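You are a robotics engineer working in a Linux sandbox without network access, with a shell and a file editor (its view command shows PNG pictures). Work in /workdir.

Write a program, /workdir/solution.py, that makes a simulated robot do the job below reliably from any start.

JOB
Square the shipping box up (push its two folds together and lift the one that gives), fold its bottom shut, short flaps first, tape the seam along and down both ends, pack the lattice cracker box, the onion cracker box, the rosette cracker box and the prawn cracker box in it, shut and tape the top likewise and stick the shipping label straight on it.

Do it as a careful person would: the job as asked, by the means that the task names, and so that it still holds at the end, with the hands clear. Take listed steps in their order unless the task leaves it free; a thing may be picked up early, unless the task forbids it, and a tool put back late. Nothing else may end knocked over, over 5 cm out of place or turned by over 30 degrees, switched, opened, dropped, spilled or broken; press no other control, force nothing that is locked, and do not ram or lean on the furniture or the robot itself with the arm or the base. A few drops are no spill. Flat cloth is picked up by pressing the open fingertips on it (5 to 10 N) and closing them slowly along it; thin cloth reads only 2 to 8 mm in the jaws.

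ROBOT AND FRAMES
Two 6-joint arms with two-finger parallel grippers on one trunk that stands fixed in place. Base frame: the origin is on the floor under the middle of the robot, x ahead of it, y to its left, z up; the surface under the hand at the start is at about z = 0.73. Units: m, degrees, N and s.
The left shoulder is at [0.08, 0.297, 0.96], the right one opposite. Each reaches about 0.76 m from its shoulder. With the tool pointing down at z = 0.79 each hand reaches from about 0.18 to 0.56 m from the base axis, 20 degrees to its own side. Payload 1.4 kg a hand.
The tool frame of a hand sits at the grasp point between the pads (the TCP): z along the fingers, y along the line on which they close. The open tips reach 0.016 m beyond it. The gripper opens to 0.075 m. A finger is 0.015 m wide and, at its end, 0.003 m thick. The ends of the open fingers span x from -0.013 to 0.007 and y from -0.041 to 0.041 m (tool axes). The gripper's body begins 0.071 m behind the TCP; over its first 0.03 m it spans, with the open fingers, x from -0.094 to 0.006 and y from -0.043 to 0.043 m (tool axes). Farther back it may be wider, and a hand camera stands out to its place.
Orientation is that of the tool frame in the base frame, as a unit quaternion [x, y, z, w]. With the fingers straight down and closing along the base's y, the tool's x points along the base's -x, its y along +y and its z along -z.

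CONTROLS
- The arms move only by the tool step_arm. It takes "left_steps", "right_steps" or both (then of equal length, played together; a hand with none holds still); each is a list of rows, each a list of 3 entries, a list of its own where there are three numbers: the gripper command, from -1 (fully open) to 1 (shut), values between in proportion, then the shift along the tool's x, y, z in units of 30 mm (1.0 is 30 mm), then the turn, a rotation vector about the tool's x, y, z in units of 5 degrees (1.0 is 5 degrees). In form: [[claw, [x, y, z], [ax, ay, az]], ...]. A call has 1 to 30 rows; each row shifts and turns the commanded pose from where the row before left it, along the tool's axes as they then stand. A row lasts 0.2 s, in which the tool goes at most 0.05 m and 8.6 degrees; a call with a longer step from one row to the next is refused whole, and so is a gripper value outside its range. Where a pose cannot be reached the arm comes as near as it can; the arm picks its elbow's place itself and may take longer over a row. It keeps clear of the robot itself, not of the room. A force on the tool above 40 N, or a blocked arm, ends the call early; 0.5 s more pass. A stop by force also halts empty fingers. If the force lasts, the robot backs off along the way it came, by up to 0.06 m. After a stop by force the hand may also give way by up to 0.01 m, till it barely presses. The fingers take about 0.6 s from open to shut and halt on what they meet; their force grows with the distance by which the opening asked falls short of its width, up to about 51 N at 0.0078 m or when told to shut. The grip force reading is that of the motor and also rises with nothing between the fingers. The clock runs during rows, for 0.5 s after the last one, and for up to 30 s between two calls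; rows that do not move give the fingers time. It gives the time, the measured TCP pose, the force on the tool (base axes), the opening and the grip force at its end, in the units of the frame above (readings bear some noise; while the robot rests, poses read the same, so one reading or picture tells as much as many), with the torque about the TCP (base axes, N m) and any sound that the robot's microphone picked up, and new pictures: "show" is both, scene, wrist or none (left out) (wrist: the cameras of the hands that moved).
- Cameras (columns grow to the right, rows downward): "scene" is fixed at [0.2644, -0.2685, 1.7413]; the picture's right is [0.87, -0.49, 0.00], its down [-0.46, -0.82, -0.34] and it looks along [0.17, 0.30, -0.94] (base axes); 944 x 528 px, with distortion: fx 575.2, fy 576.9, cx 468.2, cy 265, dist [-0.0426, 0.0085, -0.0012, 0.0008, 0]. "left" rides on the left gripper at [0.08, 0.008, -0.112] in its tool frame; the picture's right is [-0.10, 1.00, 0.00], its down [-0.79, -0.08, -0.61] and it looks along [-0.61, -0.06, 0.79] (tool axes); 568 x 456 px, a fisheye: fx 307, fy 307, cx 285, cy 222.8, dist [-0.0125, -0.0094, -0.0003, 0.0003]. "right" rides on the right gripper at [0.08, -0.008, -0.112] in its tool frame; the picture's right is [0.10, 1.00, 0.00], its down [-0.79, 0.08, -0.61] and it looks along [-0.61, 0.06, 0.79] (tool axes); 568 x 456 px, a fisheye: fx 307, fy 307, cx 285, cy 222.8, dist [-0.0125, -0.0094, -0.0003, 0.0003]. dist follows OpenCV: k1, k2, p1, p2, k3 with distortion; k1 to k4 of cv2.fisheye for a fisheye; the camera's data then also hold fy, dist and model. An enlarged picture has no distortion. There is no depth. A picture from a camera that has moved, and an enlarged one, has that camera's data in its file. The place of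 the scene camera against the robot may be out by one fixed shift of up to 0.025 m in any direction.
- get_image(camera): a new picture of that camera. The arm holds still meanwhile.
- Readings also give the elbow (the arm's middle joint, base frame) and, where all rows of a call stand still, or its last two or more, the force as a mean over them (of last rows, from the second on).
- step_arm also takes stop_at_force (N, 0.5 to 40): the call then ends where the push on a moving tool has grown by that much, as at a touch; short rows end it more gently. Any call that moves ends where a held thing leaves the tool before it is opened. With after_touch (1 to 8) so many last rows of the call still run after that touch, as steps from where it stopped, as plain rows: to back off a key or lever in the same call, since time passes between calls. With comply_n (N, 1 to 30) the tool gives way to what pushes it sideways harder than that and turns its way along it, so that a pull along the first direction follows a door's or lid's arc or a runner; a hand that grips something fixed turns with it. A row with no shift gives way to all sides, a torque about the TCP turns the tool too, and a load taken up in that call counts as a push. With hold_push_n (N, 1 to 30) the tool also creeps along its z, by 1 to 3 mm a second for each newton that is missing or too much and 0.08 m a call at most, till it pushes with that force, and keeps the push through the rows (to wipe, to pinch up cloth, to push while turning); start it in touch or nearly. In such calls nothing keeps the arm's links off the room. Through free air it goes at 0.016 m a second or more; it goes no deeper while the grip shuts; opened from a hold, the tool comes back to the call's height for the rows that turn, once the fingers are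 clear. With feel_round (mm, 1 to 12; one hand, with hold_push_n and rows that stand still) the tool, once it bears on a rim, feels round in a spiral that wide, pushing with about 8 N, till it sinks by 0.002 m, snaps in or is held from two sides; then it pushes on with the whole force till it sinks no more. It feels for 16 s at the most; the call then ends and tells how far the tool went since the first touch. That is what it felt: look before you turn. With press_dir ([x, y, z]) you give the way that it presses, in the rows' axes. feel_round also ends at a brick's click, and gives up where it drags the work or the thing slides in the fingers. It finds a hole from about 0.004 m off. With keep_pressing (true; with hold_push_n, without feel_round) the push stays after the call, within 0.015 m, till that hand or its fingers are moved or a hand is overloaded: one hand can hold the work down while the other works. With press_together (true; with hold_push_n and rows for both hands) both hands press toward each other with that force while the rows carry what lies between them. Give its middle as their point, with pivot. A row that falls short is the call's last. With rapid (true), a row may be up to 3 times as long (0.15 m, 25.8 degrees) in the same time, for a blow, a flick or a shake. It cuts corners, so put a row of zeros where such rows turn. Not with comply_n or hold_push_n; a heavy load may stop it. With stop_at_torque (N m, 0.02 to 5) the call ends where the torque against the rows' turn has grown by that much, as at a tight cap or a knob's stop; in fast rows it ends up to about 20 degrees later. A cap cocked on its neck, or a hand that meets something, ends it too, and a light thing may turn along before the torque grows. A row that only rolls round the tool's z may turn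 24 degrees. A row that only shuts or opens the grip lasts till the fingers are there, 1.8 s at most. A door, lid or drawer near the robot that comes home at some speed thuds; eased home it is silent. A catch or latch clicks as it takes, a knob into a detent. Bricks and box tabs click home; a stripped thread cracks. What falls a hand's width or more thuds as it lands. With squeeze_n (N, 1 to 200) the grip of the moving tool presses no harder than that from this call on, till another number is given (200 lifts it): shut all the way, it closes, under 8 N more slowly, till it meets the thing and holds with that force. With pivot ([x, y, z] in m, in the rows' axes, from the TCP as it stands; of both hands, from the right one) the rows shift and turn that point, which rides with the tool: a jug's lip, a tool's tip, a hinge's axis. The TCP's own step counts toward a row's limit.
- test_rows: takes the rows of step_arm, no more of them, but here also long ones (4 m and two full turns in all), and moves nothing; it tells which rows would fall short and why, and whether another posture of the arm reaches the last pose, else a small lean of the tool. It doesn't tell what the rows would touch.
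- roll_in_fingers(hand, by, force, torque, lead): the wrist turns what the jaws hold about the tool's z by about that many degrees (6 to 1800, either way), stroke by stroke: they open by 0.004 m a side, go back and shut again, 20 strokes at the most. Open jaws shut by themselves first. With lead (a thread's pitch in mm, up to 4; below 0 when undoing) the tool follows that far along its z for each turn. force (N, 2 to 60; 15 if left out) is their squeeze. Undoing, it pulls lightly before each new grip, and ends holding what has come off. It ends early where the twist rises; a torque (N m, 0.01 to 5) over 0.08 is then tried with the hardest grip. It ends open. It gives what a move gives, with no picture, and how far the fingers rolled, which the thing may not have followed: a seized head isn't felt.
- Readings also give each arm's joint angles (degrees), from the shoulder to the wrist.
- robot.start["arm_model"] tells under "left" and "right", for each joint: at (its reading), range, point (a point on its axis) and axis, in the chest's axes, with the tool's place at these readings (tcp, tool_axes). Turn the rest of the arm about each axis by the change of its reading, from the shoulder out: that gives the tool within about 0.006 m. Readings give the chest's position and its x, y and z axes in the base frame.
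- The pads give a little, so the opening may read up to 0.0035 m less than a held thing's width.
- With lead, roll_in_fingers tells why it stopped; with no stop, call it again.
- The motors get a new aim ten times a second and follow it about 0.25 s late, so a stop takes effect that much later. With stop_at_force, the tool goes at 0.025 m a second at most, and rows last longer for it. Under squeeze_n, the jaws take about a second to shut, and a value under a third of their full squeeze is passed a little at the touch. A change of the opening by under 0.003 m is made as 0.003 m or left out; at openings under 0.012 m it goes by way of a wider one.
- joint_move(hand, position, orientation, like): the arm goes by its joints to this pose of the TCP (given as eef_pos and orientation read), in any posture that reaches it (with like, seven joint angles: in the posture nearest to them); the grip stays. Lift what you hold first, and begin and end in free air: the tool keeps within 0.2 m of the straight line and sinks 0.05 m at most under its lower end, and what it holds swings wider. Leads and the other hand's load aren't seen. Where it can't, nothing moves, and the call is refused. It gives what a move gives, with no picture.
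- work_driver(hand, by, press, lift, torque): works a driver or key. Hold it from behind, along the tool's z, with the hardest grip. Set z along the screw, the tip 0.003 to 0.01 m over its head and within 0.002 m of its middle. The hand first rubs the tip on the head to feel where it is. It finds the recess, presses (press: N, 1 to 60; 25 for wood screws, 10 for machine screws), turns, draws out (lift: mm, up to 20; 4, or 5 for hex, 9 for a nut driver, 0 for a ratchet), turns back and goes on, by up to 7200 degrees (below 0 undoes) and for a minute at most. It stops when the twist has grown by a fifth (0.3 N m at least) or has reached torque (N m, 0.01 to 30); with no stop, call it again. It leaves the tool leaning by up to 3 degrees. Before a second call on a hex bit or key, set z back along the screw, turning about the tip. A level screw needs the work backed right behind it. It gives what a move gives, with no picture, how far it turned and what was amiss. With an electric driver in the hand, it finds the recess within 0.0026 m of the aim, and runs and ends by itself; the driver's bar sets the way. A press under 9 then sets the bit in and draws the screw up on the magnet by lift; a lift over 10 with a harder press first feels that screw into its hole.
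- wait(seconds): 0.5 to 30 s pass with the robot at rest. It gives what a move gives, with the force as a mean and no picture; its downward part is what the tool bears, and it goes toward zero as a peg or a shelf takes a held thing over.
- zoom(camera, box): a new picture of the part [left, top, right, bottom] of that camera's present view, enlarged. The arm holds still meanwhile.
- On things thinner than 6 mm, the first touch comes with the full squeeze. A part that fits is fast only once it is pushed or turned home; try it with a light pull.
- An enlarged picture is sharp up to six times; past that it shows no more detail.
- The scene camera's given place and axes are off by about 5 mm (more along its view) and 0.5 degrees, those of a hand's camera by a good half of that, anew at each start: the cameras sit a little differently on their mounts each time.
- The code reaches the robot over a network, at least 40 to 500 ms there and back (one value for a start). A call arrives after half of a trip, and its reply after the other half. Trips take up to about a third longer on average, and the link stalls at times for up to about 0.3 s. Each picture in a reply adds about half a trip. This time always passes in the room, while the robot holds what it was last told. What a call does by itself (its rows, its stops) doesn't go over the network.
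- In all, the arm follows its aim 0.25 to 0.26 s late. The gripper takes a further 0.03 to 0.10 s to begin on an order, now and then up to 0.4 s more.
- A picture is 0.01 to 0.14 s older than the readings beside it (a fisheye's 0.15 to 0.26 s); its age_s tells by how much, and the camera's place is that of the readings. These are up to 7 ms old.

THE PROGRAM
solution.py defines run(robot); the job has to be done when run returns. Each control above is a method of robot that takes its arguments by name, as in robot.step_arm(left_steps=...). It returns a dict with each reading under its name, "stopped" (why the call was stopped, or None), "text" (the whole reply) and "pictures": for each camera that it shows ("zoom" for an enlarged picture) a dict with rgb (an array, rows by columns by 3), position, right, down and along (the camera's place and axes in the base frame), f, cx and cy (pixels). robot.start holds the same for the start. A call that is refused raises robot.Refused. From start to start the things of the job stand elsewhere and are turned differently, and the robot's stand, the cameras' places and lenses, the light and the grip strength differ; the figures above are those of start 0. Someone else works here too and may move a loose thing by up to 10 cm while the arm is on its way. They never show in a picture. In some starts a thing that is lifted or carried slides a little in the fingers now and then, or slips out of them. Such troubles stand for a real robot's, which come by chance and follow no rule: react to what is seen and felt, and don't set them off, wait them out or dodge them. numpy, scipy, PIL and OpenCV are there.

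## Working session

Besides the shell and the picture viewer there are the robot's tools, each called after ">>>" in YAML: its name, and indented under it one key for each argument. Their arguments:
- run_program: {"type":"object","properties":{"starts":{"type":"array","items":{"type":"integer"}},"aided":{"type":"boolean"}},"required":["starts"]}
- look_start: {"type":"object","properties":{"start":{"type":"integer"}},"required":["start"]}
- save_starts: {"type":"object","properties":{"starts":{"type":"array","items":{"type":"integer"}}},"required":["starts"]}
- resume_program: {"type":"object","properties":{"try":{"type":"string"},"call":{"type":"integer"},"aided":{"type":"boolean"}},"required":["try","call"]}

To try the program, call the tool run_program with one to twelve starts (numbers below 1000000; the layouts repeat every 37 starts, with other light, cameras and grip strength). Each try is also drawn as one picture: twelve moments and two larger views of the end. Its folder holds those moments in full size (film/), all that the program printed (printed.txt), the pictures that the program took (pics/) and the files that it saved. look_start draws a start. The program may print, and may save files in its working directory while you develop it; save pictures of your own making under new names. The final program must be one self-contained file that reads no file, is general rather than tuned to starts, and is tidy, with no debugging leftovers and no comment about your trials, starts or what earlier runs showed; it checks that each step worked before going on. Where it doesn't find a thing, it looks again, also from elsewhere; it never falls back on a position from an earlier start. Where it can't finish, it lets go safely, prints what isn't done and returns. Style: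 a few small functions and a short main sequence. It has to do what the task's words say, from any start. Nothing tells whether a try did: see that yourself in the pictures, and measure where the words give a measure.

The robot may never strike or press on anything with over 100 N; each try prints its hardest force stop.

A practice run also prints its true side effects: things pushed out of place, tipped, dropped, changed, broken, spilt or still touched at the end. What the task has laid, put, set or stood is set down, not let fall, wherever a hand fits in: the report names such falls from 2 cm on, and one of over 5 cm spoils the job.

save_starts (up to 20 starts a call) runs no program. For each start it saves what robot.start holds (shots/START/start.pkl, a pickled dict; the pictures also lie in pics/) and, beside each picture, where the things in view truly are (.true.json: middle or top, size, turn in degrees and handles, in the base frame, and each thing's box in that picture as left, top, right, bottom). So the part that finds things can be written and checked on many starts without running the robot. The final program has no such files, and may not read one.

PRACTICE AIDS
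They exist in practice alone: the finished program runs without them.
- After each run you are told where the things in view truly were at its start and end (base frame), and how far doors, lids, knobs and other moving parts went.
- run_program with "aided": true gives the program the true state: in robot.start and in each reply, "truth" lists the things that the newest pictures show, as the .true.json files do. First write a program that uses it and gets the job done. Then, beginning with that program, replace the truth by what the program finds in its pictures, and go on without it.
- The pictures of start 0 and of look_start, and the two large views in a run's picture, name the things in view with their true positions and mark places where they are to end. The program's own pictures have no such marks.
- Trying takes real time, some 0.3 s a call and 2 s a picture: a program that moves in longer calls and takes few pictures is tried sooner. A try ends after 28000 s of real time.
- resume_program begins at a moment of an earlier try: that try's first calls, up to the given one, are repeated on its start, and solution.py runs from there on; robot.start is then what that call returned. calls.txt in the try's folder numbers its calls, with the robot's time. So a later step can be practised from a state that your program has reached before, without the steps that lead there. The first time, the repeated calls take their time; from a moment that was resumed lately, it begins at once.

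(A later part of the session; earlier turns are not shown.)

>>> run_program:
  starts: [340,341,342,343,344,345,346,347,348,349]

```text
start 340: the program ran to its end; ended at 1199 s after 824 calls; force stops 0; side effects: none; picture: runs/156_start340/film.png
truly, at the start (base frame, m): lattice cracker box middle [0.281, 0.165, 0.749], turned 89.0 degrees; shipping box inside top [0.427, -0.017, 0.813], turned -126.0 degrees; onion cracker box middle [0.279, 0.308, 0.749], turned 77.0 degrees; rosette cracker box middle [0.432, 0.175, 0.749], turned -72.0 degrees; prawn cracker box middle [0.408, 0.31, 0.749], turned -113.0 degrees; shipping label middle [0.552, 0.202, 0.805], turned -100.0 degrees; shipping box back bottom flap middle [0.296, -0.12, 0.741], turned to 0.0 degrees (shut 90.0, open 0.0); shipping box front bottom flap middle [0.389, 0.01, 0.732], turned to 0.0 degrees (shut 90.0, open 0.0); shipping box right bottom flap middle [0.282, -0.147, 0.735], turned to -0.0 degrees (shut 90.0, open 0.0); shipping box left bottom flap middle [0.41, 0.032, 0.738], turned to 0.0 degrees (shut 90.0, open 0.0); shipping box back wall middle [0.37, -0.173, 0.741], turned to 178.0 degrees (shut 90.0, open 0.0); shipping box left wall middle [0.481, -0.019, 0.738], turned to 2.0 degrees (shut 90.0, open 0.0); label feeder middle [0.577, 0.198, 0.767], turned -100.0 degrees; shipping box back top flap middle [0.444, -0.227, 0.741], turned to 0.0 degrees (shut 90.0, open 0.0); shipping box front top flap middle [0.538, -0.097, 0.732], turned to 0.0 degrees (shut 90.0, open 0.0); shipping box left top flap middle [0.552, -0.07, 0.738], turned to 0.0 degrees (shut 90.0, open 0.0)
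truly, at the end (base frame, m): shipping box middle [0.412, -0.173, 0.782], turned 139.0 degrees; shipping label middle [0.491, -0.087, 0.835], turned -131.0 degrees; label feeder middle [0.577, 0.198, 0.767], turned -100.0 degrees; shipping box front top flap middle [0.439, -0.143, 0.833], turned to 90.1 degrees (shut 90.0, open 0.0); shipping box right wall middle [0.384, -0.04, 0.782], turned to 91.7 degrees (shut 90.0, open 0.0); shipping box right top flap middle [0.413, -0.068, 0.829], turned to 90.0 degrees (shut 90.0, open 0.0); shipping box back top flap middle [0.497, -0.084, 0.833], turned to 90.3 degrees (shut 90.0, open 0.0); shipping box left top flap middle [0.522, -0.159, 0.829], turned to 90.0 degrees (shut 90.0, open 0.0); shipping box back wall middle [0.524, -0.053, 0.782], turned to 88.3 degrees (shut 90.0, open 0.0); red tape gun middle [0.454, -0.41, 0.759], turned 4.0 degrees
truly, parts that move: shipping box back bottom flap turns from 90 (shut) to 0 (open) degrees: 0 at the start, -5.3 to 90.3 on the way, 90 at the end; shipping box front bottom flap turns from 90 (shut) to 0 (open) degrees: 0 at the start, -7 to 90.3 on the way, 90 at the end; shipping box right bottom flap turns from 90 (shut) to 0 (open) degrees: -0 at the start, -0 to 148.2 on the way, 89.7 at the end; shipping box left bottom flap turns from 90 (shut) to 0 (open) degrees: 0 at the start, 0 to 162.2 on the way, 89.7 at the end; shipping box back wall turns from 90 (shut) to 0 (open) degrees: 178 at the start, 71.8 to 178 on the way, 88.3 at the end; shipping box left wall turns from 90 (shut) to 0 (open) degrees: 2 at the start, 2 to 108.2 on the way, 91.7 at the end; shipping box back top flap turns from 90 (shut) to 0 (open) degrees: 0 at the start, -3.3 to 90.3 on the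 way, 90.3 at the end; shipping box front top flap turns from 90 (shut) to 0 (open) degrees: 0 at the start, -7.1 to 90.3 on the way, 90.1 at the end
Trouble in check_label: the label does not lie straight on the box

start 341: the program ran to its end; ended at 1495 s after 830 calls; force stops 0; side effects: none; picture: runs/156_start341/film.png
truly, at the start (base frame, m): shipping box middle [0.487, -0.112, 0.732], turned -61.0 degrees; lattice cracker box middle [0.383, 0.096, 0.749], turned -2.0 degrees; shipping box inside top [0.448, -0.134, 0.813], turned -61.0 degrees; onion cracker box middle [0.408, 0.229, 0.749], turned -55.0 degrees; rosette cracker box middle [0.49, 0.093, 0.749], turned -77.0 degrees; prawn cracker box middle [0.517, 0.21, 0.749], turned 75.0 degrees; shipping label middle [0.617, 0.159, 0.805], turned -91.0 degrees; shipping box left bottom flap middle [0.396, -0.128, 0.738], turned to 0.0 degrees (shut 90.0, open 0.0); shipping box front bottom flap middle [0.407, -0.156, 0.732], turned to 0.0 degrees (shut 90.0, open 0.0); shipping box left wall middle [0.472, -0.086, 0.738], turned to 2.0 degrees (shut 90.0, open 0.0); label feeder middle [0.643, 0.159, 0.767], turned -91.0 degrees; shipping box back bottom flap middle [0.483, -0.296, 0.741], turned to 0.0 degrees (shut 90.0, open 0.0); shipping box left top flap middle [0.549, -0.044, 0.738], turned to 0.0 degrees (shut 90.0, open 0.0); shipping box front top flap middle [0.567, -0.068, 0.732], turned to 0.0 degrees (shut 90.0, open 0.0); shipping box back wall middle [0.564, -0.252, 0.741], turned to 178.0 degrees (shut 90.0, open 0.0); shipping box back top flap middle [0.644, -0.209, 0.741], turned to 0.0 degrees (shut 90.0, open 0.0)
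truly, at the end (base frame, m): shipping box middle [0.53, -0.049, 0.782], turned -41.0 degrees; shipping label middle [0.499, -0.079, 0.835], turned -131.0 degrees
truly, parts that move: shipping box left bottom flap turns from 90 (shut) to 0 (open) degrees: 0 at the start, 0 to 168.4 on the way, 89.7 at the end; shipping box front bottom flap turns from 90 (shut) to 0 (open) degrees: 0 at the start, -8.1 to 90.3 on the way, 90 at the end; shipping box left wall turns from 90 (shut) to 0 (open) degrees: 2 at the start, 2 to 108.1 on the way, 91.2 at the end; shipping box back bottom flap turns from 90 (shut) to 0 (open) degrees: 0 at the start, -5.1 to 90.3 on the way, 90 at the end; shipping box left top flap turns from 90 (shut) to 0 (open) degrees: 0 at the start, -1 to 169.5 on the way, 90 at the end; shipping box front top flap turns from 90 (shut) to 0 (open) degrees: 0 at the start, -3.8 to 90.2 on the way, 90.2 at the end; shipping box back wall turns from 90 (shut) to 0 (open) degrees: 178 at the start, 71.9 to 178 on the way, 88.8 at the end; shipping box back top flap turns from 90 (shut) to 0 (open) degrees: 0 at the start, -7.9 to 90.3 on the way, 89.9 at the end

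start 342: the program ran to its end; ended at 1269 s after 841 calls; force stops 0; side effects: none; picture: runs/156_start342/film.png
truly, at the start (base frame, m): shipping box middle [0.46, -0.169, 0.732], turned -108.0 degrees; lattice cracker box middle [0.551, 0.015, 0.749], turned -160.0 degrees; shipping box inside top [0.417, -0.156, 0.813], turned -108.0 degrees; onion cracker box middle [0.649, 0.267, 0.749], turned 136.0 degrees; rosette cracker box middle [0.613, 0.101, 0.749], turned -60.0 degrees; prawn cracker box middle [0.752, 0.114, 0.749], turned -6.0 degrees; shipping label middle [0.718, -0.053, 0.805], turned -123.0 degrees; shipping box left bottom flap middle [0.386, -0.114, 0.738], turned to 0.0 degrees (shut 90.0, open 0.0); shipping box front bottom flap middle [0.373, -0.141, 0.732], turned to 0.0 degrees (shut 90.0, open 0.0); shipping box left wall middle [0.469, -0.141, 0.738], turned to 2.0 degrees (shut 90.0, open 0.0); shipping box back bottom flap middle [0.324, -0.293, 0.741], turned to 0.0 degrees (shut 90.0, open 0.0); shipping box back wall middle [0.411, -0.321, 0.741], turned to 178.0 degrees (shut 90.0, open 0.0); shipping box left top flap middle [0.552, -0.167, 0.738], turned to 0.0 degrees (shut 90.0, open 0.0); shipping box front top flap middle [0.547, -0.197, 0.732], turned to 0.0 degrees (shut 90.0, open 0.0); shipping box back top flap middle [0.498, -0.349, 0.741], turned to 0.0 degrees (shut 90.0, open 0.0); red tape gun middle [0.248, -0.459, 0.759], turned -22.0 degrees
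truly, at the end (base frame, m): shipping box middle [0.38, -0.192, 0.782], turned 145.0 degrees; shipping label middle [0.45, -0.094, 0.835], turned -126.0 degrees; red tape gun middle [0.259, -0.473, 0.759], turned -8.0 degrees
truly, parts that move: shipping box left bottom flap turns from 90 (shut) to 0 (open) degrees: 0 at the start, 0 to 167.7 on the way, 89.7 at the end; shipping box front bottom flap turns from 90 (shut) to 0 (open) degrees: 0 at the start, -7.1 to 90.3 on the way, 90 at the end; shipping box left wall turns from 90 (shut) to 0 (open) degrees: 2 at the start, 2 to 110.5 on the way, 91.8 at the end; shipping box back bottom flap turns from 90 (shut) to 0 (open) degrees: 0 at the start, -6.9 to 90.3 on the way, 90 at the end; shipping box back wall turns from 90 (shut) to 0 (open) degrees: 178 at the start, 69.5 to 178 on the way, 88.2 at the end; shipping box left top flap turns from 90 (shut) to 0 (open) degrees: 0 at the start, -1.7 to 95.9 on the way, 89.9 at the end; shipping box front top flap turns from 90 (shut) to 0 (open) degrees: 0 at the start, -7.4 to 90.3 on the way, 90.1 at the end; shipping box back top flap turns from 90 (shut) to 0 (open) degrees: 0 at the start, -3.5 to 90.3 on the way, 90.2 at the end

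start 343: the program ran to its end; ended at 1299 s after 858 calls; force stops 0; side effects: none; picture: runs/156_start343/film.png
truly, at the start (base frame, m): shipping box middle [0.333, -0.134, 0.732], turned -78.0 degrees; lattice cracker box middle [0.272, 0.068, 0.749], turned 106.0 degrees; shipping box inside top [0.289, -0.143, 0.813], turned -78.0 degrees; onion cracker box middle [0.258, 0.289, 0.749], turned -92.0 degrees; rosette cracker box middle [0.394, 0.226, 0.749], turned -19.0 degrees; prawn cracker box middle [0.378, 0.101, 0.749], turned -8.0 degrees; shipping label middle [0.561, 0.074, 0.805], turned -67.0 degrees; shipping box left wall middle [0.326, -0.104, 0.738], turned to 2.0 degrees (shut 90.0, open 0.0); shipping box left bottom flap middle [0.241, -0.123, 0.738], turned to 0.0 degrees (shut 90.0, open 0.0); shipping box left top flap middle [0.412, -0.086, 0.738], turned to 0.0 degrees (shut 90.0, open 0.0); shipping box front bottom flap middle [0.243, -0.153, 0.732], turned to 0.0 degrees (shut 90.0, open 0.0); shipping box front top flap middle [0.422, -0.114, 0.732], turned to 0.0 degrees (shut 90.0, open 0.0); shipping box back wall middle [0.367, -0.29, 0.741], turned to 178.0 degrees (shut 90.0, open 0.0); label feeder middle [0.585, 0.084, 0.767], turned -67.0 degrees; shipping box back bottom flap middle [0.277, -0.309, 0.741], turned to 0.0 degrees (shut 90.0, open 0.0); shipping box back top flap middle [0.456, -0.27, 0.741], turned to 0.0 degrees (shut 90.0, open 0.0)
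truly, at the end (base frame, m): shipping box middle [0.464, -0.175, 0.782], turned -59.0 degrees; shipping label middle [0.423, -0.203, 0.836], turned -150.0 degrees; shipping box back top flap middle [0.356, -0.234, 0.833], turned to 89.8 degrees (shut 90.0, open 0.0); shipping box back wall middle [0.321, -0.254, 0.782], turned to 88.3 degrees (shut 90.0, open 0.0); red tape gun middle [0.399, -0.483, 0.759], turned 6.0 degrees
truly, parts that move: shipping box left wall turns from 90 (shut) to 0 (open) degrees: 2 at the start, 2 to 108.3 on the way, 91.7 at the end; shipping box left bottom flap turns from 90 (shut) to 0 (open) degrees: 0 at the start, 0 to 161.7 on the way, 89.7 at the end; shipping box left top flap turns from 90 (shut) to 0 (open) degrees: 0 at the start, -0.9 to 167.3 on the way, 90 at the end; shipping box front bottom flap turns from 90 (shut) to 0 (open) degrees: 0 at the start, -7.8 to 90.3 on the way, 90 at the end; shipping box front top flap turns from 90 (shut) to 0 (open) degrees: 0 at the start, -6 to 90.3 on the way, 90.3 at the end; shipping box back wall turns from 90 (shut) to 0 (open) degrees: 178 at the start, 71.7 to 178 on the way, 88.3 at the end; shipping box back bottom flap turns from 90 (shut) to 0 (open) degrees: 0 at the start, -5.9 to 90.3 on the way, 90 at the end; shipping box back top flap turns from 90 (shut) to 0 (open) degrees: 0 at the start, -7.5 to 90.3 on the way, 89.8 at the end

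start 344: the program ran to its end; ended at 1172 s after 795 calls; force stops 0; side effects: none; picture: runs/156_start344/film.png
truly, at the start (base frame, m): shipping box middle [0.427, -0.158, 0.732], turned -75.0 degrees; lattice cracker box middle [0.337, 0.126, 0.749], turned 79.0 degrees; shipping box inside top [0.384, -0.17, 0.813], turned -75.0 degrees; onion cracker box middle [0.336, 0.259, 0.749], turned 59.0 degrees; rosette cracker box middle [0.486, 0.085, 0.749], turned 176.0 degrees; prawn cracker box middle [0.449, 0.225, 0.749], turned -26.0 degrees; shipping label middle [0.606, 0.197, 0.805], turned -80.0 degrees; shipping box left bottom flap middle [0.335, -0.152, 0.738], turned to 0.0 degrees (shut 90.0, open 0.0); shipping box front bottom flap middle [0.339, -0.182, 0.732], turned to 0.0 degrees (shut 90.0, open 0.0); shipping box left wall middle [0.419, -0.129, 0.738], turned to 2.0 degrees (shut 90.0, open 0.0); shipping box left top flap middle [0.504, -0.106, 0.738], turned to 0.0 degrees (shut 90.0, open 0.0); shipping box front top flap middle [0.515, -0.134, 0.732], turned to 0.0 degrees (shut 90.0, open 0.0); shipping box back bottom flap middle [0.381, -0.336, 0.741], turned to 0.0 degrees (shut 90.0, open 0.0); label feeder middle [0.632, 0.202, 0.767], turned -80.0 degrees; shipping box back wall middle [0.469, -0.312, 0.741], turned to 178.0 degrees (shut 90.0, open 0.0)
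truly, at the end (base frame, m): shipping box middle [0.392, -0.166, 0.782], turned 133.0 degrees; shipping label middle [0.478, -0.084, 0.836], turned -138.0 degrees; shipping box right wall middle [0.376, -0.03, 0.782], turned to 91.6 degrees (shut 90.0, open 0.0); shipping box right top flap middle [0.403, -0.061, 0.829], turned to 90.0 degrees (shut 90.0, open 0.0)
truly, parts that move: shipping box left bottom flap turns from 90 (shut) to 0 (open) degrees: 0 at the start, 0 to 164.5 on the way, 89.7 at the end; shipping box front bottom flap turns from 90 (shut) to 0 (open) degrees: 0 at the start, -6.8 to 90.4 on the way, 90 at the end; shipping box left wall turns from 90 (shut) to 0 (open) degrees: 2 at the start, 2 to 109.5 on the way, 91.6 at the end; shipping box left top flap turns from 90 (shut) to 0 (open) degrees: 0 at the start, -4.1 to 97 on the way, 90 at the end; shipping box front top flap turns from 90 (shut) to 0 (open) degrees: 0 at the start, -8.2 to 90.3 on the way, 90.1 at the end; shipping box back bottom flap turns from 90 (shut) to 0 (open) degrees: 0 at the start, -5.2 to 90.3 on the way, 90 at the end; shipping box back wall turns from 90 (shut) to 0 (open) degrees: 178 at the start, 70.5 to 178 on the way, 88.4 at the end; shipping box back top flap turns from 90 (shut) to 0 (open) degrees: 0 at the start, -3.7 to 90.3 on the way, 90.3 at the end

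start 345: the program ran to its end; ended at 1683 s after 903 calls; force stops 0; side effects: none; picture: runs/156_start345/film.png
truly, at the start (base frame, m): shipping box middle [0.43, -0.101, 0.732], turned 3.0 degrees; lattice cracker box middle [0.322, 0.098, 0.749], turned -18.0 degrees; shipping box inside top [0.432, -0.146, 0.813], turned 3.0 degrees; onion cracker box middle [0.322, 0.269, 0.749], turned -113.0 degrees; rosette cracker box middle [0.508, 0.105, 0.749], turned 57.0 degrees; prawn cracker box middle [0.545, 0.287, 0.749], turned 37.0 degrees; shipping label middle [0.644, 0.121, 0.805], turned -88.0 degrees; shipping box left wall middle [0.399, -0.103, 0.738], turned to 2.0 degrees (shut 90.0, open 0.0); shipping box left top flap middle [0.395, -0.016, 0.738], turned to 0.0 degrees (shut 90.0, open 0.0); shipping box front top flap middle [0.425, -0.01, 0.732], turned to 0.0 degrees (shut 90.0, open 0.0); shipping box left bottom flap middle [0.404, -0.19, 0.738], turned to 0.0 degrees (shut 90.0, open 0.0); shipping box front bottom flap middle [0.435, -0.192, 0.732], turned to 0.0 degrees (shut 90.0, open 0.0); shipping box back top flap middle [0.584, -0.001, 0.741], turned to 0.0 degrees (shut 90.0, open 0.0); shipping box back wall middle [0.589, -0.093, 0.741], turned to 178.0 degrees (shut 90.0, open 0.0); label feeder middle [0.67, 0.122, 0.767], turned -88.0 degrees; shipping box back bottom flap middle [0.594, -0.184, 0.741], turned to 0.0 degrees (shut 90.0, open 0.0)
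truly, at the end (base frame, m): shipping box middle [0.406, -0.179, 0.782], turned 136.0 degrees; shipping label middle [0.492, -0.095, 0.836], turned -135.0 degrees; shipping box right wall middle [0.384, -0.044, 0.782], turned to 91.6 degrees (shut 90.0, open 0.0); shipping box right top flap middle [0.413, -0.074, 0.829], turned to 90.0 degrees (shut 90.0, open 0.0)
truly, parts that move: shipping box left wall turns from 90 (shut) to 0 (open) degrees: 2 at the start, 2 to 108.8 on the way, 91.6 at the end; shipping box left top flap turns from 90 (shut) to 0 (open) degrees: 0 at the start, -5.5 to 98.3 on the way, 90 at the end; shipping box front top flap turns from 90 (shut) to 0 (open) degrees: 0 at the start, -7.9 to 90.3 on the way, 90.1 at the end; shipping box left bottom flap turns from 90 (shut) to 0 (open) degrees: 0 at the start, 0 to 161.3 on the way, 89.7 at the end; shipping box front bottom flap turns from 90 (shut) to 0 (open) degrees: 0 at the start, -7.3 to 90.3 on the way, 90 at the end; shipping box back top flap turns from 90 (shut) to 0 (open) degrees: 0 at the start, -3.2 to 90.3 on the way, 90.2 at the end; shipping box back wall turns from 90 (shut) to 0 (open) degrees: 178 at the start, 71.2 to 178 on the way, 88.4 at the end; shipping box back bottom flap turns from 90 (shut) to 0 (open) degrees: 0 at the start, -4.9 to 90.3 on the way, 90 at the end

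start 346: the program ran to its end; ended at 1413 s after 841 calls; force stops 0; side effects: none; picture: runs/156_start346/film.png
truly, at the start (base frame, m): lattice cracker box middle [0.341, 0.084, 0.749], turned 92.0 degrees; shipping box inside top [0.455, -0.088, 0.813], turned -90.0 degrees; onion cracker box middle [0.418, 0.271, 0.749], turned -81.0 degrees; rosette cracker box middle [0.499, 0.101, 0.749], turned 15.0 degrees; prawn cracker box middle [0.505, 0.321, 0.749], turned 78.0 degrees; shipping label middle [0.625, 0.162, 0.805], turned -90.0 degrees; shipping box left bottom flap middle [0.413, -0.058, 0.738], turned to 0.0 degrees (shut 90.0, open 0.0); shipping box front bottom flap middle [0.409, -0.088, 0.732], turned to 0.0 degrees (shut 90.0, open 0.0); shipping box left wall middle [0.5, -0.058, 0.738], turned to 2.0 degrees (shut 90.0, open 0.0); shipping box back bottom flap middle [0.409, -0.248, 0.741], turned to 0.0 degrees (shut 90.0, open 0.0); shipping box back wall middle [0.5, -0.248, 0.741], turned to 178.0 degrees (shut 90.0, open 0.0); shipping box left top flap middle [0.587, -0.058, 0.738], turned to 0.0 degrees (shut 90.0, open 0.0); shipping box front top flap middle [0.591, -0.088, 0.732], turned to 0.0 degrees (shut 90.0, open 0.0); shipping box back top flap middle [0.591, -0.248, 0.741], turned to 0.0 degrees (shut 90.0, open 0.0); label feeder middle [0.651, 0.162, 0.767], turned -90.0 degrees
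truly, at the end (base frame, m): shipping box middle [0.531, -0.032, 0.782], turned -38.0 degrees; shipping label middle [0.503, -0.063, 0.835], turned -128.0 degrees; shipping box left top flap middle [0.422, -0.052, 0.829], turned to 89.9 degrees (shut 90.0, open 0.0)
truly, parts that move: shipping box left bottom flap turns from 90 (shut) to 0 (open) degrees: 0 at the start, 0 to 167.3 on the way, 89.7 at the end; shipping box front bottom flap turns from 90 (shut) to 0 (open) degrees: 0 at the start, -7 to 90.3 on the way, 90 at the end; shipping box left wall turns from 90 (shut) to 0 (open) degrees: 2 at the start, 2 to 111.4 on the way, 91.7 at the end; shipping box back bottom flap turns from 90 (shut) to 0 (open) degrees: 0 at the start, -5.4 to 90.3 on the way, 90 at the end; shipping box back wall turns from 90 (shut) to 0 (open) degrees: 178 at the start, 68.6 to 178 on the way, 88.3 at the end; shipping box left top flap turns from 90 (shut) to 0 (open) degrees: 0 at the start, -1.1 to 168.5 on the way, 89.9 at the end; shipping box front top flap turns from 90 (shut) to 0 (open) degrees: 0 at the start, -3.6 to 90.3 on the way, 90.2 at the end; shipping box back top flap turns from 90 (shut) to 0 (open) degrees: 0 at the start, -7.8 to 90.3 on the way, 89.9 at the end

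start 347: the program ran to its end; ended at 1200 s after 825 calls; force stops 0; side effects: none; picture: runs/156_start347/film.png
truly, at the start (base frame, m): shipping box middle [0.48, -0.026, 0.732], turned -87.0 degrees; lattice cracker box middle [0.447, 0.266, 0.749], turned -25.0 degrees; shipping box inside top [0.435, -0.028, 0.813], turned -87.0 degrees; onion cracker box middle [0.454, 0.383, 0.749], turned 80.0 degrees; rosette cracker box middle [0.506, 0.158, 0.749], turned 129.0 degrees; prawn cracker box middle [0.551, 0.394, 0.749], turned 77.0 degrees; shipping label middle [0.66, 0.126, 0.805], turned -100.0 degrees; shipping box front bottom flap middle [0.388, -0.03, 0.732], turned to 0.0 degrees (shut 90.0, open 0.0); shipping box left bottom flap middle [0.391, 0.0, 0.738], turned to 0.0 degrees (shut 90.0, open 0.0); shipping box back bottom flap middle [0.396, -0.19, 0.741], turned to 0.0 degrees (shut 90.0, open 0.0); shipping box left wall middle [0.478, 0.004, 0.738], turned to 2.0 degrees (shut 90.0, open 0.0); shipping box back wall middle [0.487, -0.186, 0.741], turned to 178.0 degrees (shut 90.0, open 0.0); shipping box left top flap middle [0.566, 0.008, 0.738], turned to 0.0 degrees (shut 90.0, open 0.0); shipping box front top flap middle [0.571, -0.022, 0.732], turned to 0.0 degrees (shut 90.0, open 0.0); shipping box back top flap middle [0.578, -0.182, 0.741], turned to 0.0 degrees (shut 90.0, open 0.0); label feeder middle [0.685, 0.122, 0.767], turned -100.0 degrees
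truly, at the end (base frame, m): shipping box middle [0.522, -0.044, 0.782], turned -41.0 degrees; shipping label middle [0.494, -0.076, 0.835], turned -131.0 degrees; shipping box back wall middle [0.411, -0.165, 0.782], turned to 88.2 degrees (shut 90.0, open 0.0); shipping box back top flap middle [0.438, -0.134, 0.833], turned to 90.0 degrees (shut 90.0, open 0.0); red tape gun middle [0.519, -0.472, 0.759], turned 9.0 degrees; shipping box left wall middle [0.381, -0.031, 0.782], turned to 91.8 degrees (shut 90.0, open 0.0); shipping box right top flap middle [0.521, -0.149, 0.829], turned to 89.9 degrees (shut 90.0, open 0.0); shipping box left top flap middle [0.412, -0.059, 0.829], turned to 90.0 degrees (shut 90.0, open 0.0); shipping box right wall middle [0.551, -0.177, 0.782], turned to 91.8 degrees (shut 90.0, open 0.0); shipping box front top flap middle [0.495, -0.075, 0.833], turned to 90.2 degrees (shut 90.0, open 0.0)
truly, parts that move: shipping box front bottom flap turns from 90 (shut) to 0 (open) degrees: 0 at the start, -7.6 to 90.3 on the way, 90 at the end; shipping box left bottom flap turns from 90 (shut) to 0 (open) degrees: 0 at the start, 0 to 164.9 on the way, 89.7 at the end; shipping box back bottom flap turns from 90 (shut) to 0 (open) degrees: 0 at the start, -4.8 to 90.3 on the way, 90 at the end; shipping box left wall turns from 90 (shut) to 0 (open) degrees: 2 at the start, 2 to 109.9 on the way, 91.8 at the end; shipping box back wall turns from 90 (shut) to 0 (open) degrees: 178 at the start, 70.1 to 178 on the way, 88.2 at the end; shipping box left top flap turns from 90 (shut) to 0 (open) degrees: 0 at the start, -1 to 168.6 on the way, 90 at the end; shipping box front top flap turns from 90 (shut) to 0 (open) degrees: 0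 at the start, -5.5 to 90.3 on the way, 90.2 at the end; shipping box back top flap turns from 90 (shut) to 0 (open) degrees: 0 at the start, -8.3 to 90.3 on the way, 90 at the end
Trouble in check_label: the label does not lie straight on the box

start 348: the program ran to its end; ended at 1256 s after 774 calls; force stops 0; side effects: none; picture: runs/156_start348/film.png
truly, at the start (base frame, m): shipping box middle [0.473, -0.002, 0.732], turned -88.0 degrees; lattice cracker box middle [0.382, 0.182, 0.749], turned 95.0 degrees; shipping box inside top [0.429, -0.003, 0.813], turned -88.0 degrees; onion cracker box middle [0.488, 0.34, 0.749], turned -68.0 degrees; rosette cracker box middle [0.491, 0.228, 0.749], turned -176.0 degrees; prawn cracker box middle [0.614, 0.409, 0.749], turned 23.0 degrees; shipping label middle [0.641, 0.232, 0.805], turned -110.0 degrees; shipping box left bottom flap middle [0.385, 0.025, 0.738], turned to 0.0 degrees (shut 90.0, open 0.0); shipping box front bottom flap middle [0.382, -0.005, 0.732], turned to 0.0 degrees (shut 90.0, open 0.0); shipping box back bottom flap middle [0.388, -0.165, 0.741], turned to 0.0 degrees (shut 90.0, open 0.0); shipping box left wall middle [0.472, 0.028, 0.738], turned to 2.0 degrees (shut 90.0, open 0.0); shipping box back wall middle [0.48, -0.161, 0.741], turned to 178.0 degrees (shut 90.0, open 0.0); shipping box left top flap middle [0.56, 0.032, 0.738], turned to 0.0 degrees (shut 90.0, open 0.0); shipping box front top flap middle [0.565, 0.002, 0.732], turned to 0.0 degrees (shut 90.0, open 0.0); shipping box back top flap middle [0.571, -0.158, 0.741], turned to 0.0 degrees (shut 90.0, open 0.0)
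truly, at the end (base frame, m): shipping box middle [0.426, -0.158, 0.782], turned 141.0 degrees; shipping label middle [0.502, -0.069, 0.835], turned -129.0 degrees; shipping box right top flap middle [0.423, -0.052, 0.829], turned to 89.9 degrees (shut 90.0, open 0.0); shipping box right wall middle [0.392, -0.025, 0.782], turned to 91.7 degrees (shut 90.0, open 0.0)
truly, parts that move: shipping box left bottom flap turns from 90 (shut) to 0 (open) degrees: 0 at the start, 0 to 165.1 on the way, 89.7 at the end; shipping box front bottom flap turns from 90 (shut) to 0 (open) degrees: 0 at the start, -6.7 to 90.3 on the way, 90 at the end; shipping box back bottom flap turns from 90 (shut) to 0 (open) degrees: 0 at the start, -5 to 90.3 on the way, 90 at the end; shipping box left wall turns from 90 (shut) to 0 (open) degrees: 2 at the start, 2 to 110.1 on the way, 91.7 at the end; shipping box back wall turns from 90 (shut) to 0 (open) degrees: 178 at the start, 69.9 to 178 on the way, 88.3 at the end; shipping box left top flap turns from 90 (shut) to 0 (open) degrees: 0 at the start, -5.2 to 95.6 on the way, 89.9 at the end; shipping box front top flap turns from 90 (shut) to 0 (open) degrees: 0 at the start, -7.7 to 90.3 on the way, 90.1 at the end; shipping box back top flap turns from 90 (shut) to 0 (open) degrees: 0 at the start, -3.8 to 90.3 on the way, 90.2 at the end

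start 349: the program ran to its end; ended at 1247 s after 816 calls; force stops 0; side effects: none; picture: runs/156_start349/film.png
truly, at the start (base frame, m): shipping box middle [0.419, -0.076, 0.732], turned -100.0 degrees; lattice cracker box middle [0.259, 0.132, 0.749], turned -89.0 degrees; shipping box inside top [0.375, -0.069, 0.813], turned -100.0 degrees; onion cracker box middle [0.344, 0.238, 0.749], turned 90.0 degrees; rosette cracker box middle [0.404, 0.138, 0.749], turned 12.0 degrees; prawn cracker box middle [0.35, 0.397, 0.749], turned -116.0 degrees; shipping label middle [0.568, 0.187, 0.805], turned -93.0 degrees; shipping box left bottom flap middle [0.338, -0.032, 0.738], turned to 0.0 degrees (shut 90.0, open 0.0); shipping box front bottom flap middle [0.329, -0.061, 0.732], turned to 0.0 degrees (shut 90.0, open 0.0); shipping box left wall middle [0.424, -0.046, 0.738], turned to 2.0 degrees (shut 90.0, open 0.0); shipping box back bottom flap middle [0.301, -0.218, 0.741], turned to 0.0 degrees (shut 90.0, open 0.0); shipping box back wall middle [0.391, -0.234, 0.741], turned to 178.0 degrees (shut 90.0, open 0.0); shipping box left top flap middle [0.51, -0.061, 0.738], turned to 0.0 degrees (shut 90.0, open 0.0); shipping box front top flap middle [0.509, -0.092, 0.732], turned to 0.0 degrees (shut 90.0, open 0.0); label feeder middle [0.594, 0.186, 0.767], turned -93.0 degrees; shipping box back top flap middle [0.481, -0.249, 0.741], turned to 0.0 degrees (shut 90.0, open 0.0)
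truly, at the end (base frame, m): shipping box middle [0.485, -0.114, 0.782], turned -52.0 degrees; shipping label middle [0.45, -0.141, 0.835], turned -142.0 degrees
truly, parts that move: shipping box left bottom flap turns from 90 (shut) to 0 (open) degrees: 0 at the start, -0.8 to 161.5 on the way, 89.7 at the end; shipping box front bottom flap turns from 90 (shut) to 0 (open) degrees: 0 at the start, -8 to 90.3 on the way, 90 at the end; shipping box left wall turns from 90 (shut) to 0 (open) degrees: 2 at the start, 2 to 109.2 on the way, 91.8 at the end; shipping box back bottom flap turns from 90 (shut) to 0 (open) degrees: 0 at the start, -4.6 to 90.3 on the way, 90 at the end; shipping box back wall turns from 90 (shut) to 0 (open) degrees: 178 at the start, 70.8 to 178 on the way, 88.2 at the end; shipping box left top flap turns from 90 (shut) to 0 (open) degrees: 0 at the start, -0.8 to 165.3 on the way, 90 at the end; shipping box front top flap turns from 90 (shut) to 0 (open) degrees: 0 at the start, -6.4 to 90.3 on the way, 90.3 at the end; shipping box back top flap turns from 90 (shut) to 0 (open) degrees: 0 at the start, -7.7 to 90.3 on the way, 90 at the end
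```

```bash
cd /workdir && cmp solution.py /tmp/final_D.py && echo same; for s in 340 341 342 343 344 345 346 347 348 349; do echo "== $s"; cat runs/156_start$s/printed.txt | head -12; done; python3 /tmp/e1.py 156; grep -n "def check_label" -A45 src/k_label.py
```

```text
same
== 340
Trouble in check_label: the label does not lie straight on the box
== 341
== 342
== 343
== 344
== 345
== 346
== 347
Trouble in check_label: the label does not lie straight on the box
== 348
== 349
74:def check_label(box):
75-    box.look(0.015, 1, 1)
76-    spot = label_in(box.scene, box.T @ pose((0, LABEL_Y, LID)), 0.015)
77-    check(spot is not None and abs(spot[2]) < 8, "the label does not lie straight on the box")
```

View /workdir/pics/a.png

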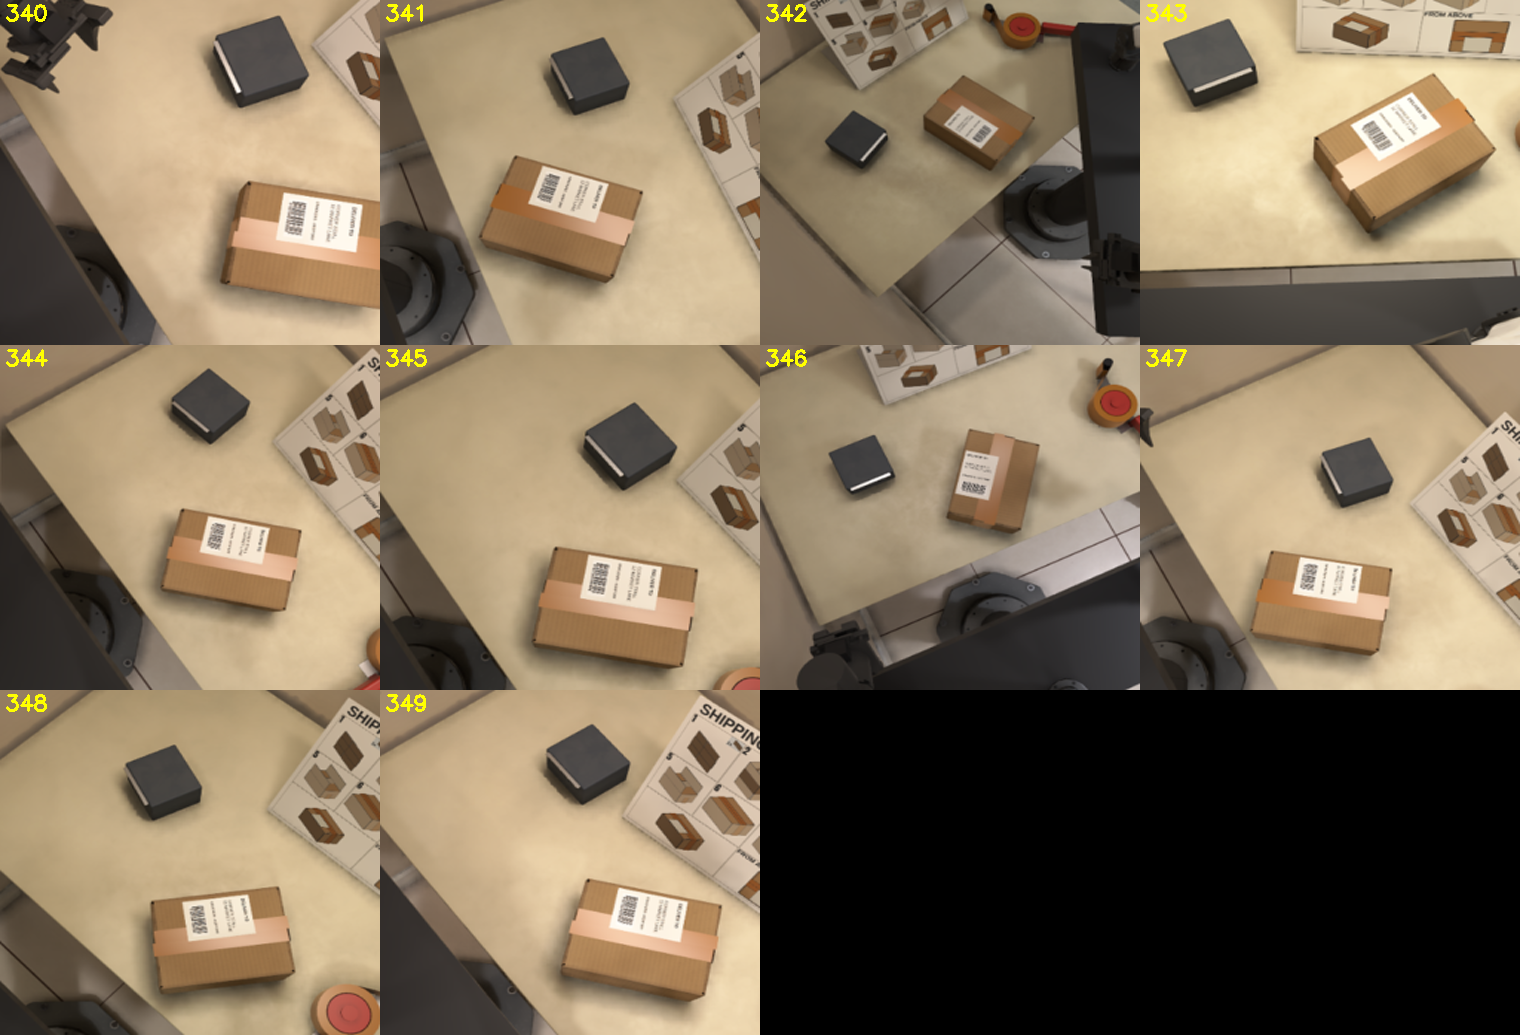

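```bash
cd /workdir && cat src/k_label.py; cat src/x_main.py; ls runs/156_start340/pics | tail -6; ls runs/156_start347/pics | tail -6; cat /tmp/r1.py
```

```text
# ---------------------------------------------------------------- the label

LABEL_Y = 0.036


def laying(roll):
    """The hand's poses that lay the hanging label on the box, and that back away from it."""
    return np.array([pose((x, LABEL_Y, 0.049 + z), flat_hand(pitch, roll)) for x, z, pitch in (
        (-0.03, 0.085, 72), (-0.032, 0.065, 74), (-0.043, 0.045, 78), (-0.052, 0.025, 80), (-0.056, 0.014, 80),
        (-0.085, 0.014, 80), (-0.1, 0.03, 72))])


def on_label(x, z):
    return tip_at((x, LABEL_Y, 0.049 + z), down(90, 40), STRAIGHT_EDGE)


def label_in(scene, T, reach):
    """Looks for the label about a frame; returns its spot in that frame, if it shows."""
    fit = Fit(lambda x: moved(T @ level(x, 0), sheet(0, 0, 0.057, 0.038)), ["label"], np.zeros(3), (reach, reach, 500 * reach),
              scene.views(T[:3, 3]), reach, 0.008)
    return fit.x if fit.share > 0.55 else None


def take_label(box):
    """Pinches the end of the label that stands out from its feeder and peels it off."""
    scene, rig, (left, right) = box.scene, box.rig, box.rig.arms
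    scene.watch(right, box.T)
    for _ in range(4):
        pitch, roll = grid((72, 64), (1, -1)).T
        grips = pose((-0.057, 0, 0.004), flat_hand(pitch, roll))
        ease = [left.ease(scene.at["label"], T, scene.blocks("label"), 0.03) for T in (grips, shifted(grips, -0.05 * X), raised(grips, 0.1))]
        left.grip = grip = grips[(np.minimum(np.min(ease, 0), 8) + roll).argmax()]
        scene.transit(left, scene.at["label"] @ shifted(grip, (-0.05, 0, 0.01)), 0.03)
        if scene.recheck("label") > 0.02:
            continue
        L = scene.at["label"]
        rig.settle({left: shifted(grip, -0.04 * X)}, L, 3, 0.002)
        rig.settle({left: grip}, L, 3, 0.002)
        rig.grip(left, 0, 4, squeeze_n=200)
        rig.go({left: [shifted(grip, d) for d in ((0, 0, 0.01), (0.005, 0, 0.025), (0.01, 0, 0.05), (0, 0, 0.1))]}, L, 0.3, speed=0.006)
        left.carry([[0, 0, 0.06, 0.05]], name="label")
        scene.transit(left, box.T @ raised(laying(np.sign(grip[2, 1]))[0], 0.02), speed=0.02)
        if label_in(scene, L, 0.006) is None:
            return
        left.carry(None)
    raise Trouble("the label did not come off its feeder")


def stick_label(box):
    scene, rig, (left, right) = box.scene, box.rig, box.rig.arms
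    way = laying(np.sign(left.grip[2, 1]))
    for _ in range(3):
        scene.transit(left, box.T @ raised(way[0], 0.02), speed=0.02)
        if box.look(0.015, 1, 1) < 0.02:
            break
    B = box.T
    left.carry(None)
    for T in way[:5]:
        rig.settle({left: T}, B, tolerance=0.003)
    scene.transit(right, B @ on_label(0.025, 0.05), 0.03)
    rig.settle({right: on_label(0.025, 0.02)}, B)
    rig.go({right: (on_label(0.025, 0), -8 * Z)}, B, 0.5, touching=[right], speed=0.008)
    rig.grip(left, 0.012)
    rig.go({left: list(way[5:])}, B, 0.3, speed=0.006)
    scene.park(left)
    for x in (0.04, 0, -0.04):
        rig.go({right: (on_label(x, 0), -7 * Z)}, B, 0.5, touching=[right], speed=0.008)
    rig.go({right: [right.pose, raised(right.pose, 0.05)]}, speed=0.015)
    scene.watch(right, B)


def check_label(box):
    box.look(0.015, 1, 1)
    spot = label_in(box.scene, box.T @ pose((0, LABEL_Y, LID)), 0.015)
    check(spot is not None and abs(spot[2]) < 8, "the label does not lie straight on the box")


# ---------------------------------------------------------------- the job

def make_room(box):
    """Moves the things that are in the way of the work, or that the left hand cannot reach."""
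    scene, rig = box.scene, box.rig
    stations = [opening_station(box), standing_station(box), turning_station(box), packing_station(box)]
    stations += [short_flap_station(box, arm) for arm in rig.arms] + [taping_station(box, z) for z in (STANDING, UPRIGHT)]
    reserved = [(stations[0].best(LOOSE)[0], np.array([0.26, 0.14, 1]))]

    def clear(name):
        return clear_away(scene, name, when_packing(box), reserved, 0)

    for _ in range(4):
        if readiness(scene, "gun")[1] < 3:
            clear_away(scene, "gun")
    for station in stations:
        for name in station.hindrances():
            clear(name)
    for _ in range(5):
        names = sorted(stranded(when_packing(box, ())), key=lambda name: -handiness(scene, name, rig.arms))
        nearest = min(CRACKERS, key=lambda name: scene.at[name][0, 3])
        if not (names and any(clear(name) for name in names + [nearest])):
            break


def tidy_up(box):
    """Puts the gun back, as near to where it lay as there is room."""
    scene, home = box.scene, box.scene.home["gun"]

    def nearness(frames):
        return -100 * length(place(frames, GUN_OUTLINE) - place(home, GUN_OUTLINE)).mean(-1)

    scene.park(box.rig.left)
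    fetch_gun(scene)
    frames = level(spot_of(home) + GUN_STEPS, home[2, 3])
    frames = frames[scene.room(frames, GUN_OUTLINE[3:], ("gun",), 0) > 2]
    frames = frames[handle_reach(scene, frames) > 3]
    frames = frames[np.argsort(-nearness(frames))[:20]]
    for _ in range(3):
        if len(frames) and nearness(scene.at["gun"]) < nearness(frames[0]) - 2.5:
            move(scene, "gun", frames, nearness(frames))
    scene.park(box.rig.right)


def recover(box):
    """Frees both hands, looks at the box and at what has been dropped, and fetches the gun back."""
    scene, rig = box.scene, box.rig
    for arm in rig.arms:
        if arm.holds:
            rig.go({arm: [arm.pose, raised(arm.pose, 0.05)]}, speed=0.015)
        else:
            box.leave(arm)
    for arm in rig.arms:
        if arm.holds in LOOSE:
            put(scene, arm, arm.holds, scene.aside[arm.holds])
        scene.watch(arm, box.T, None if arm.holds else OPEN)
    box.locate()
    for name in LOOSE:
        if name not in scene.at and name not in box.packed:
            scene.seek(name)
    fetch_gun(scene)


CLOSING = (fold_short_flaps, fold_long_flaps, tape_seam)
STEPS = (make_room, unfold, stand_up, *CLOSING, turn_over, pack, *CLOSING, take_label, stick_label, tidy_up, check_label)


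def due(box, number):
    """The number of the step to go on with, by the look of the box, after this one has failed."""
    if STEPS[number] not in (unfold, stand_up, *CLOSING):
        return number - (STEPS[number] is pack)
    if box.lying:
        return STEPS.index(unfold if box.shear < 12 else stand_up)
    first = STEPS.index(fold_short_flaps, 0 if box.empty else STEPS.index(pack))
    return first + int(box.upper[[LEFT, RIGHT]].min() > 78 and box.shear > 75)


def work(box, number=0):
    """Does the steps from this one on, and returns those that are left undone."""
    setbacks = 0
    while number < len(STEPS) and setbacks < 8:
        if succeeds(STEPS[number], box):
            number += 1
        elif any(succeeds(recover, box) for _ in range(3)):
            number, setbacks = due(box, number), setbacks + 1
        else:
            break
    return STEPS[number:]


def run(robot):
    scene, undone = Scene(Rig(robot)), STEPS
    if any(succeeds(Scene.survey, scene) for _ in range(2)):
        undone = work(Box(scene, scene.at.pop("flat") @ LYING, 2))
    if undone:
        print("Not done:", ", ".join(step.__name__.replace("_", " ") for step in undone))
853_scene.json
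853_scene.png
854_left.json
854_left.png
855_right.json
855_right.png
852_scene.json
852_scene.png
853_left.json
853_left.png
854_right.json
854_right.png
exec(open('/tmp/sv.py').read().split("if __name__")[0])
exec('def vw'+open('/tmp/s14.py').read().split('def vw')[1].split('def take')[0])
def surveyed(d):
    f=f'/tmp/sv_{d}.pkl'; s=replay(d); s.dir='/workdir/runs/'+d
    if os.path.exists(f):
        s.at,s.tone,s.eye,s.eye_spread,arms=pickle.load(open(f,'rb'))
        for a,(o,se) in zip(s.rig.arms,arms): a.offset,a.seat=o,se
        s.home=dict(s.at)
    else:
        s.survey(); pickle.dump((s.at,s.tone,s.eye,s.eye_spread,[(a.offset,a.seat) for a in s.rig.arms]),open(f,'wb'))
    for k in ('find','seek','postures','park'): vars(s).pop(k,None)
    for a in s.rig.arms: a.aim=a.fk(a.folded); a.q=a.ik(a.aim)
    return s
if __name__=='__main__' and sys.argv[0].endswith('r1.py'):
    s=surveyed(sys.argv[1]); print({k:spot_of(v).round(2) for k,v in s.at.items()})
```

```bash
cd /workdir && ls runs/156_start341 runs/156_start341/film; cat /tmp/e1.py; cat /tmp/m3.py; grep -n "def tape_seam" -A60 src/h_tape.py | head -120; head -5 runs/156_start341/calls.txt
```

```text
runs/156_start341:
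calls.txt
film
film.png
pics
printed.txt
solution.py

runs/156_start341/film:
00_0s.png
01_178s.png
02_389s.png
03_673s.png
04_757s.png
05_945s.png
06_1042s.png
07_1103s.png
08_1223s.png
09_1372s.png
10_1460s.png
11_1495s.png
import sys,glob,cv2,numpy as np,json
from PIL import Image
# e1.py RUN: crops of the box in the last film frame of each start
ims=[]
for d in sorted(glob.glob('/workdir/runs/%s_start*'%sys.argv[1])):
    fs=sorted(glob.glob(d+'/film/*.png'))
    if not fs: continue
    im=np.array(Image.open(fs[-1]).convert('RGB')); h,w=im.shape[:2]
    c=im[int(h*.2):int(h*.85),int(w*.32):int(w*.72)].copy(); c=cv2.resize(c,(380,345),interpolation=cv2.INTER_CUBIC)
    cv2.putText(c,d.split('start')[-1],(5,20),0,0.7,(255,255,0),2); ims.append(c)
cols=4; o=np.zeros((345*-(-len(ims)//cols),380*cols,3),np.uint8)
for k,i in enumerate(ims): o[k//cols*345:k//cols*345+345,k%cols*380:k%cols*380+380]=i
Image.fromarray(o).save('/workdir/pics/a.png')
import sys
from PIL import Image, ImageDraw
W=int(sys.argv[1]); w,h=340,273; A=sys.argv[2:]
out=Image.new('RGB',(W*w,((len(A)+W-1)//W)*h))
for i,a in enumerate(A):
    s,n=a.split(':'); c=dict(s='scene',l='left',r='right')[n[-1]]
    im=Image.open('/workdir/runs/%s_start%s/pics/%03d_%s.png'%(__import__('os').environ.get('R','151'),s,int(n[:-1]),c)).convert('RGB')
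    if c=='scene': im=im.crop((260,90,740,475))
    im=im.resize((w,h)); ImageDraw.Draw(im).text((4,4),a,fill=(255,255,0)); out.paste(im,((i%W)*w,(i//W)*h))
out.save('/workdir/pics/a.png')
106:def tape_seam(box):
107-    """Lays a strip on the seam that the left hand holds shut."""
108-    scene, rig, (left, right) = box.scene, box.rig, box.rig.arms
109-    take_gun(box)
110-    strip = Strip(box)
111-    try:
112-        strip.up_right_end()
113-        strip.along_seam()
114-        strip.down_left_end()
115-    finally:
116-        T = shifted(inverse(box.T) @ right.pose, 0.015 * np.sign(strip.x) * (strip.z < 0) * X)
117-        rig.go({right: [T, raised(T, 0.05 - strip.z)]}, box.T, speed=0.015)
118-    lift_off(box, left, (-0.03, 0.03, 0.05))
119-    scene.watch(left, box.T)
120-    put(scene, right, "gun", scene.aside["gun"])
121-    scene.watch(right, box.T)
122-    box.look(0.03, 1, 3, unlikely=[dict(upper=np.array([90, 90, 53, 53.]))])
123-    check(box.upper.min() > 80, "the tape does not hold the seam")
124-    box.taped = True
1 3.2 s step_arm
2 7.9 s step_arm
3 13.7 s step_arm
4 15.0 s step_arm
5 15.4 s get_image
```

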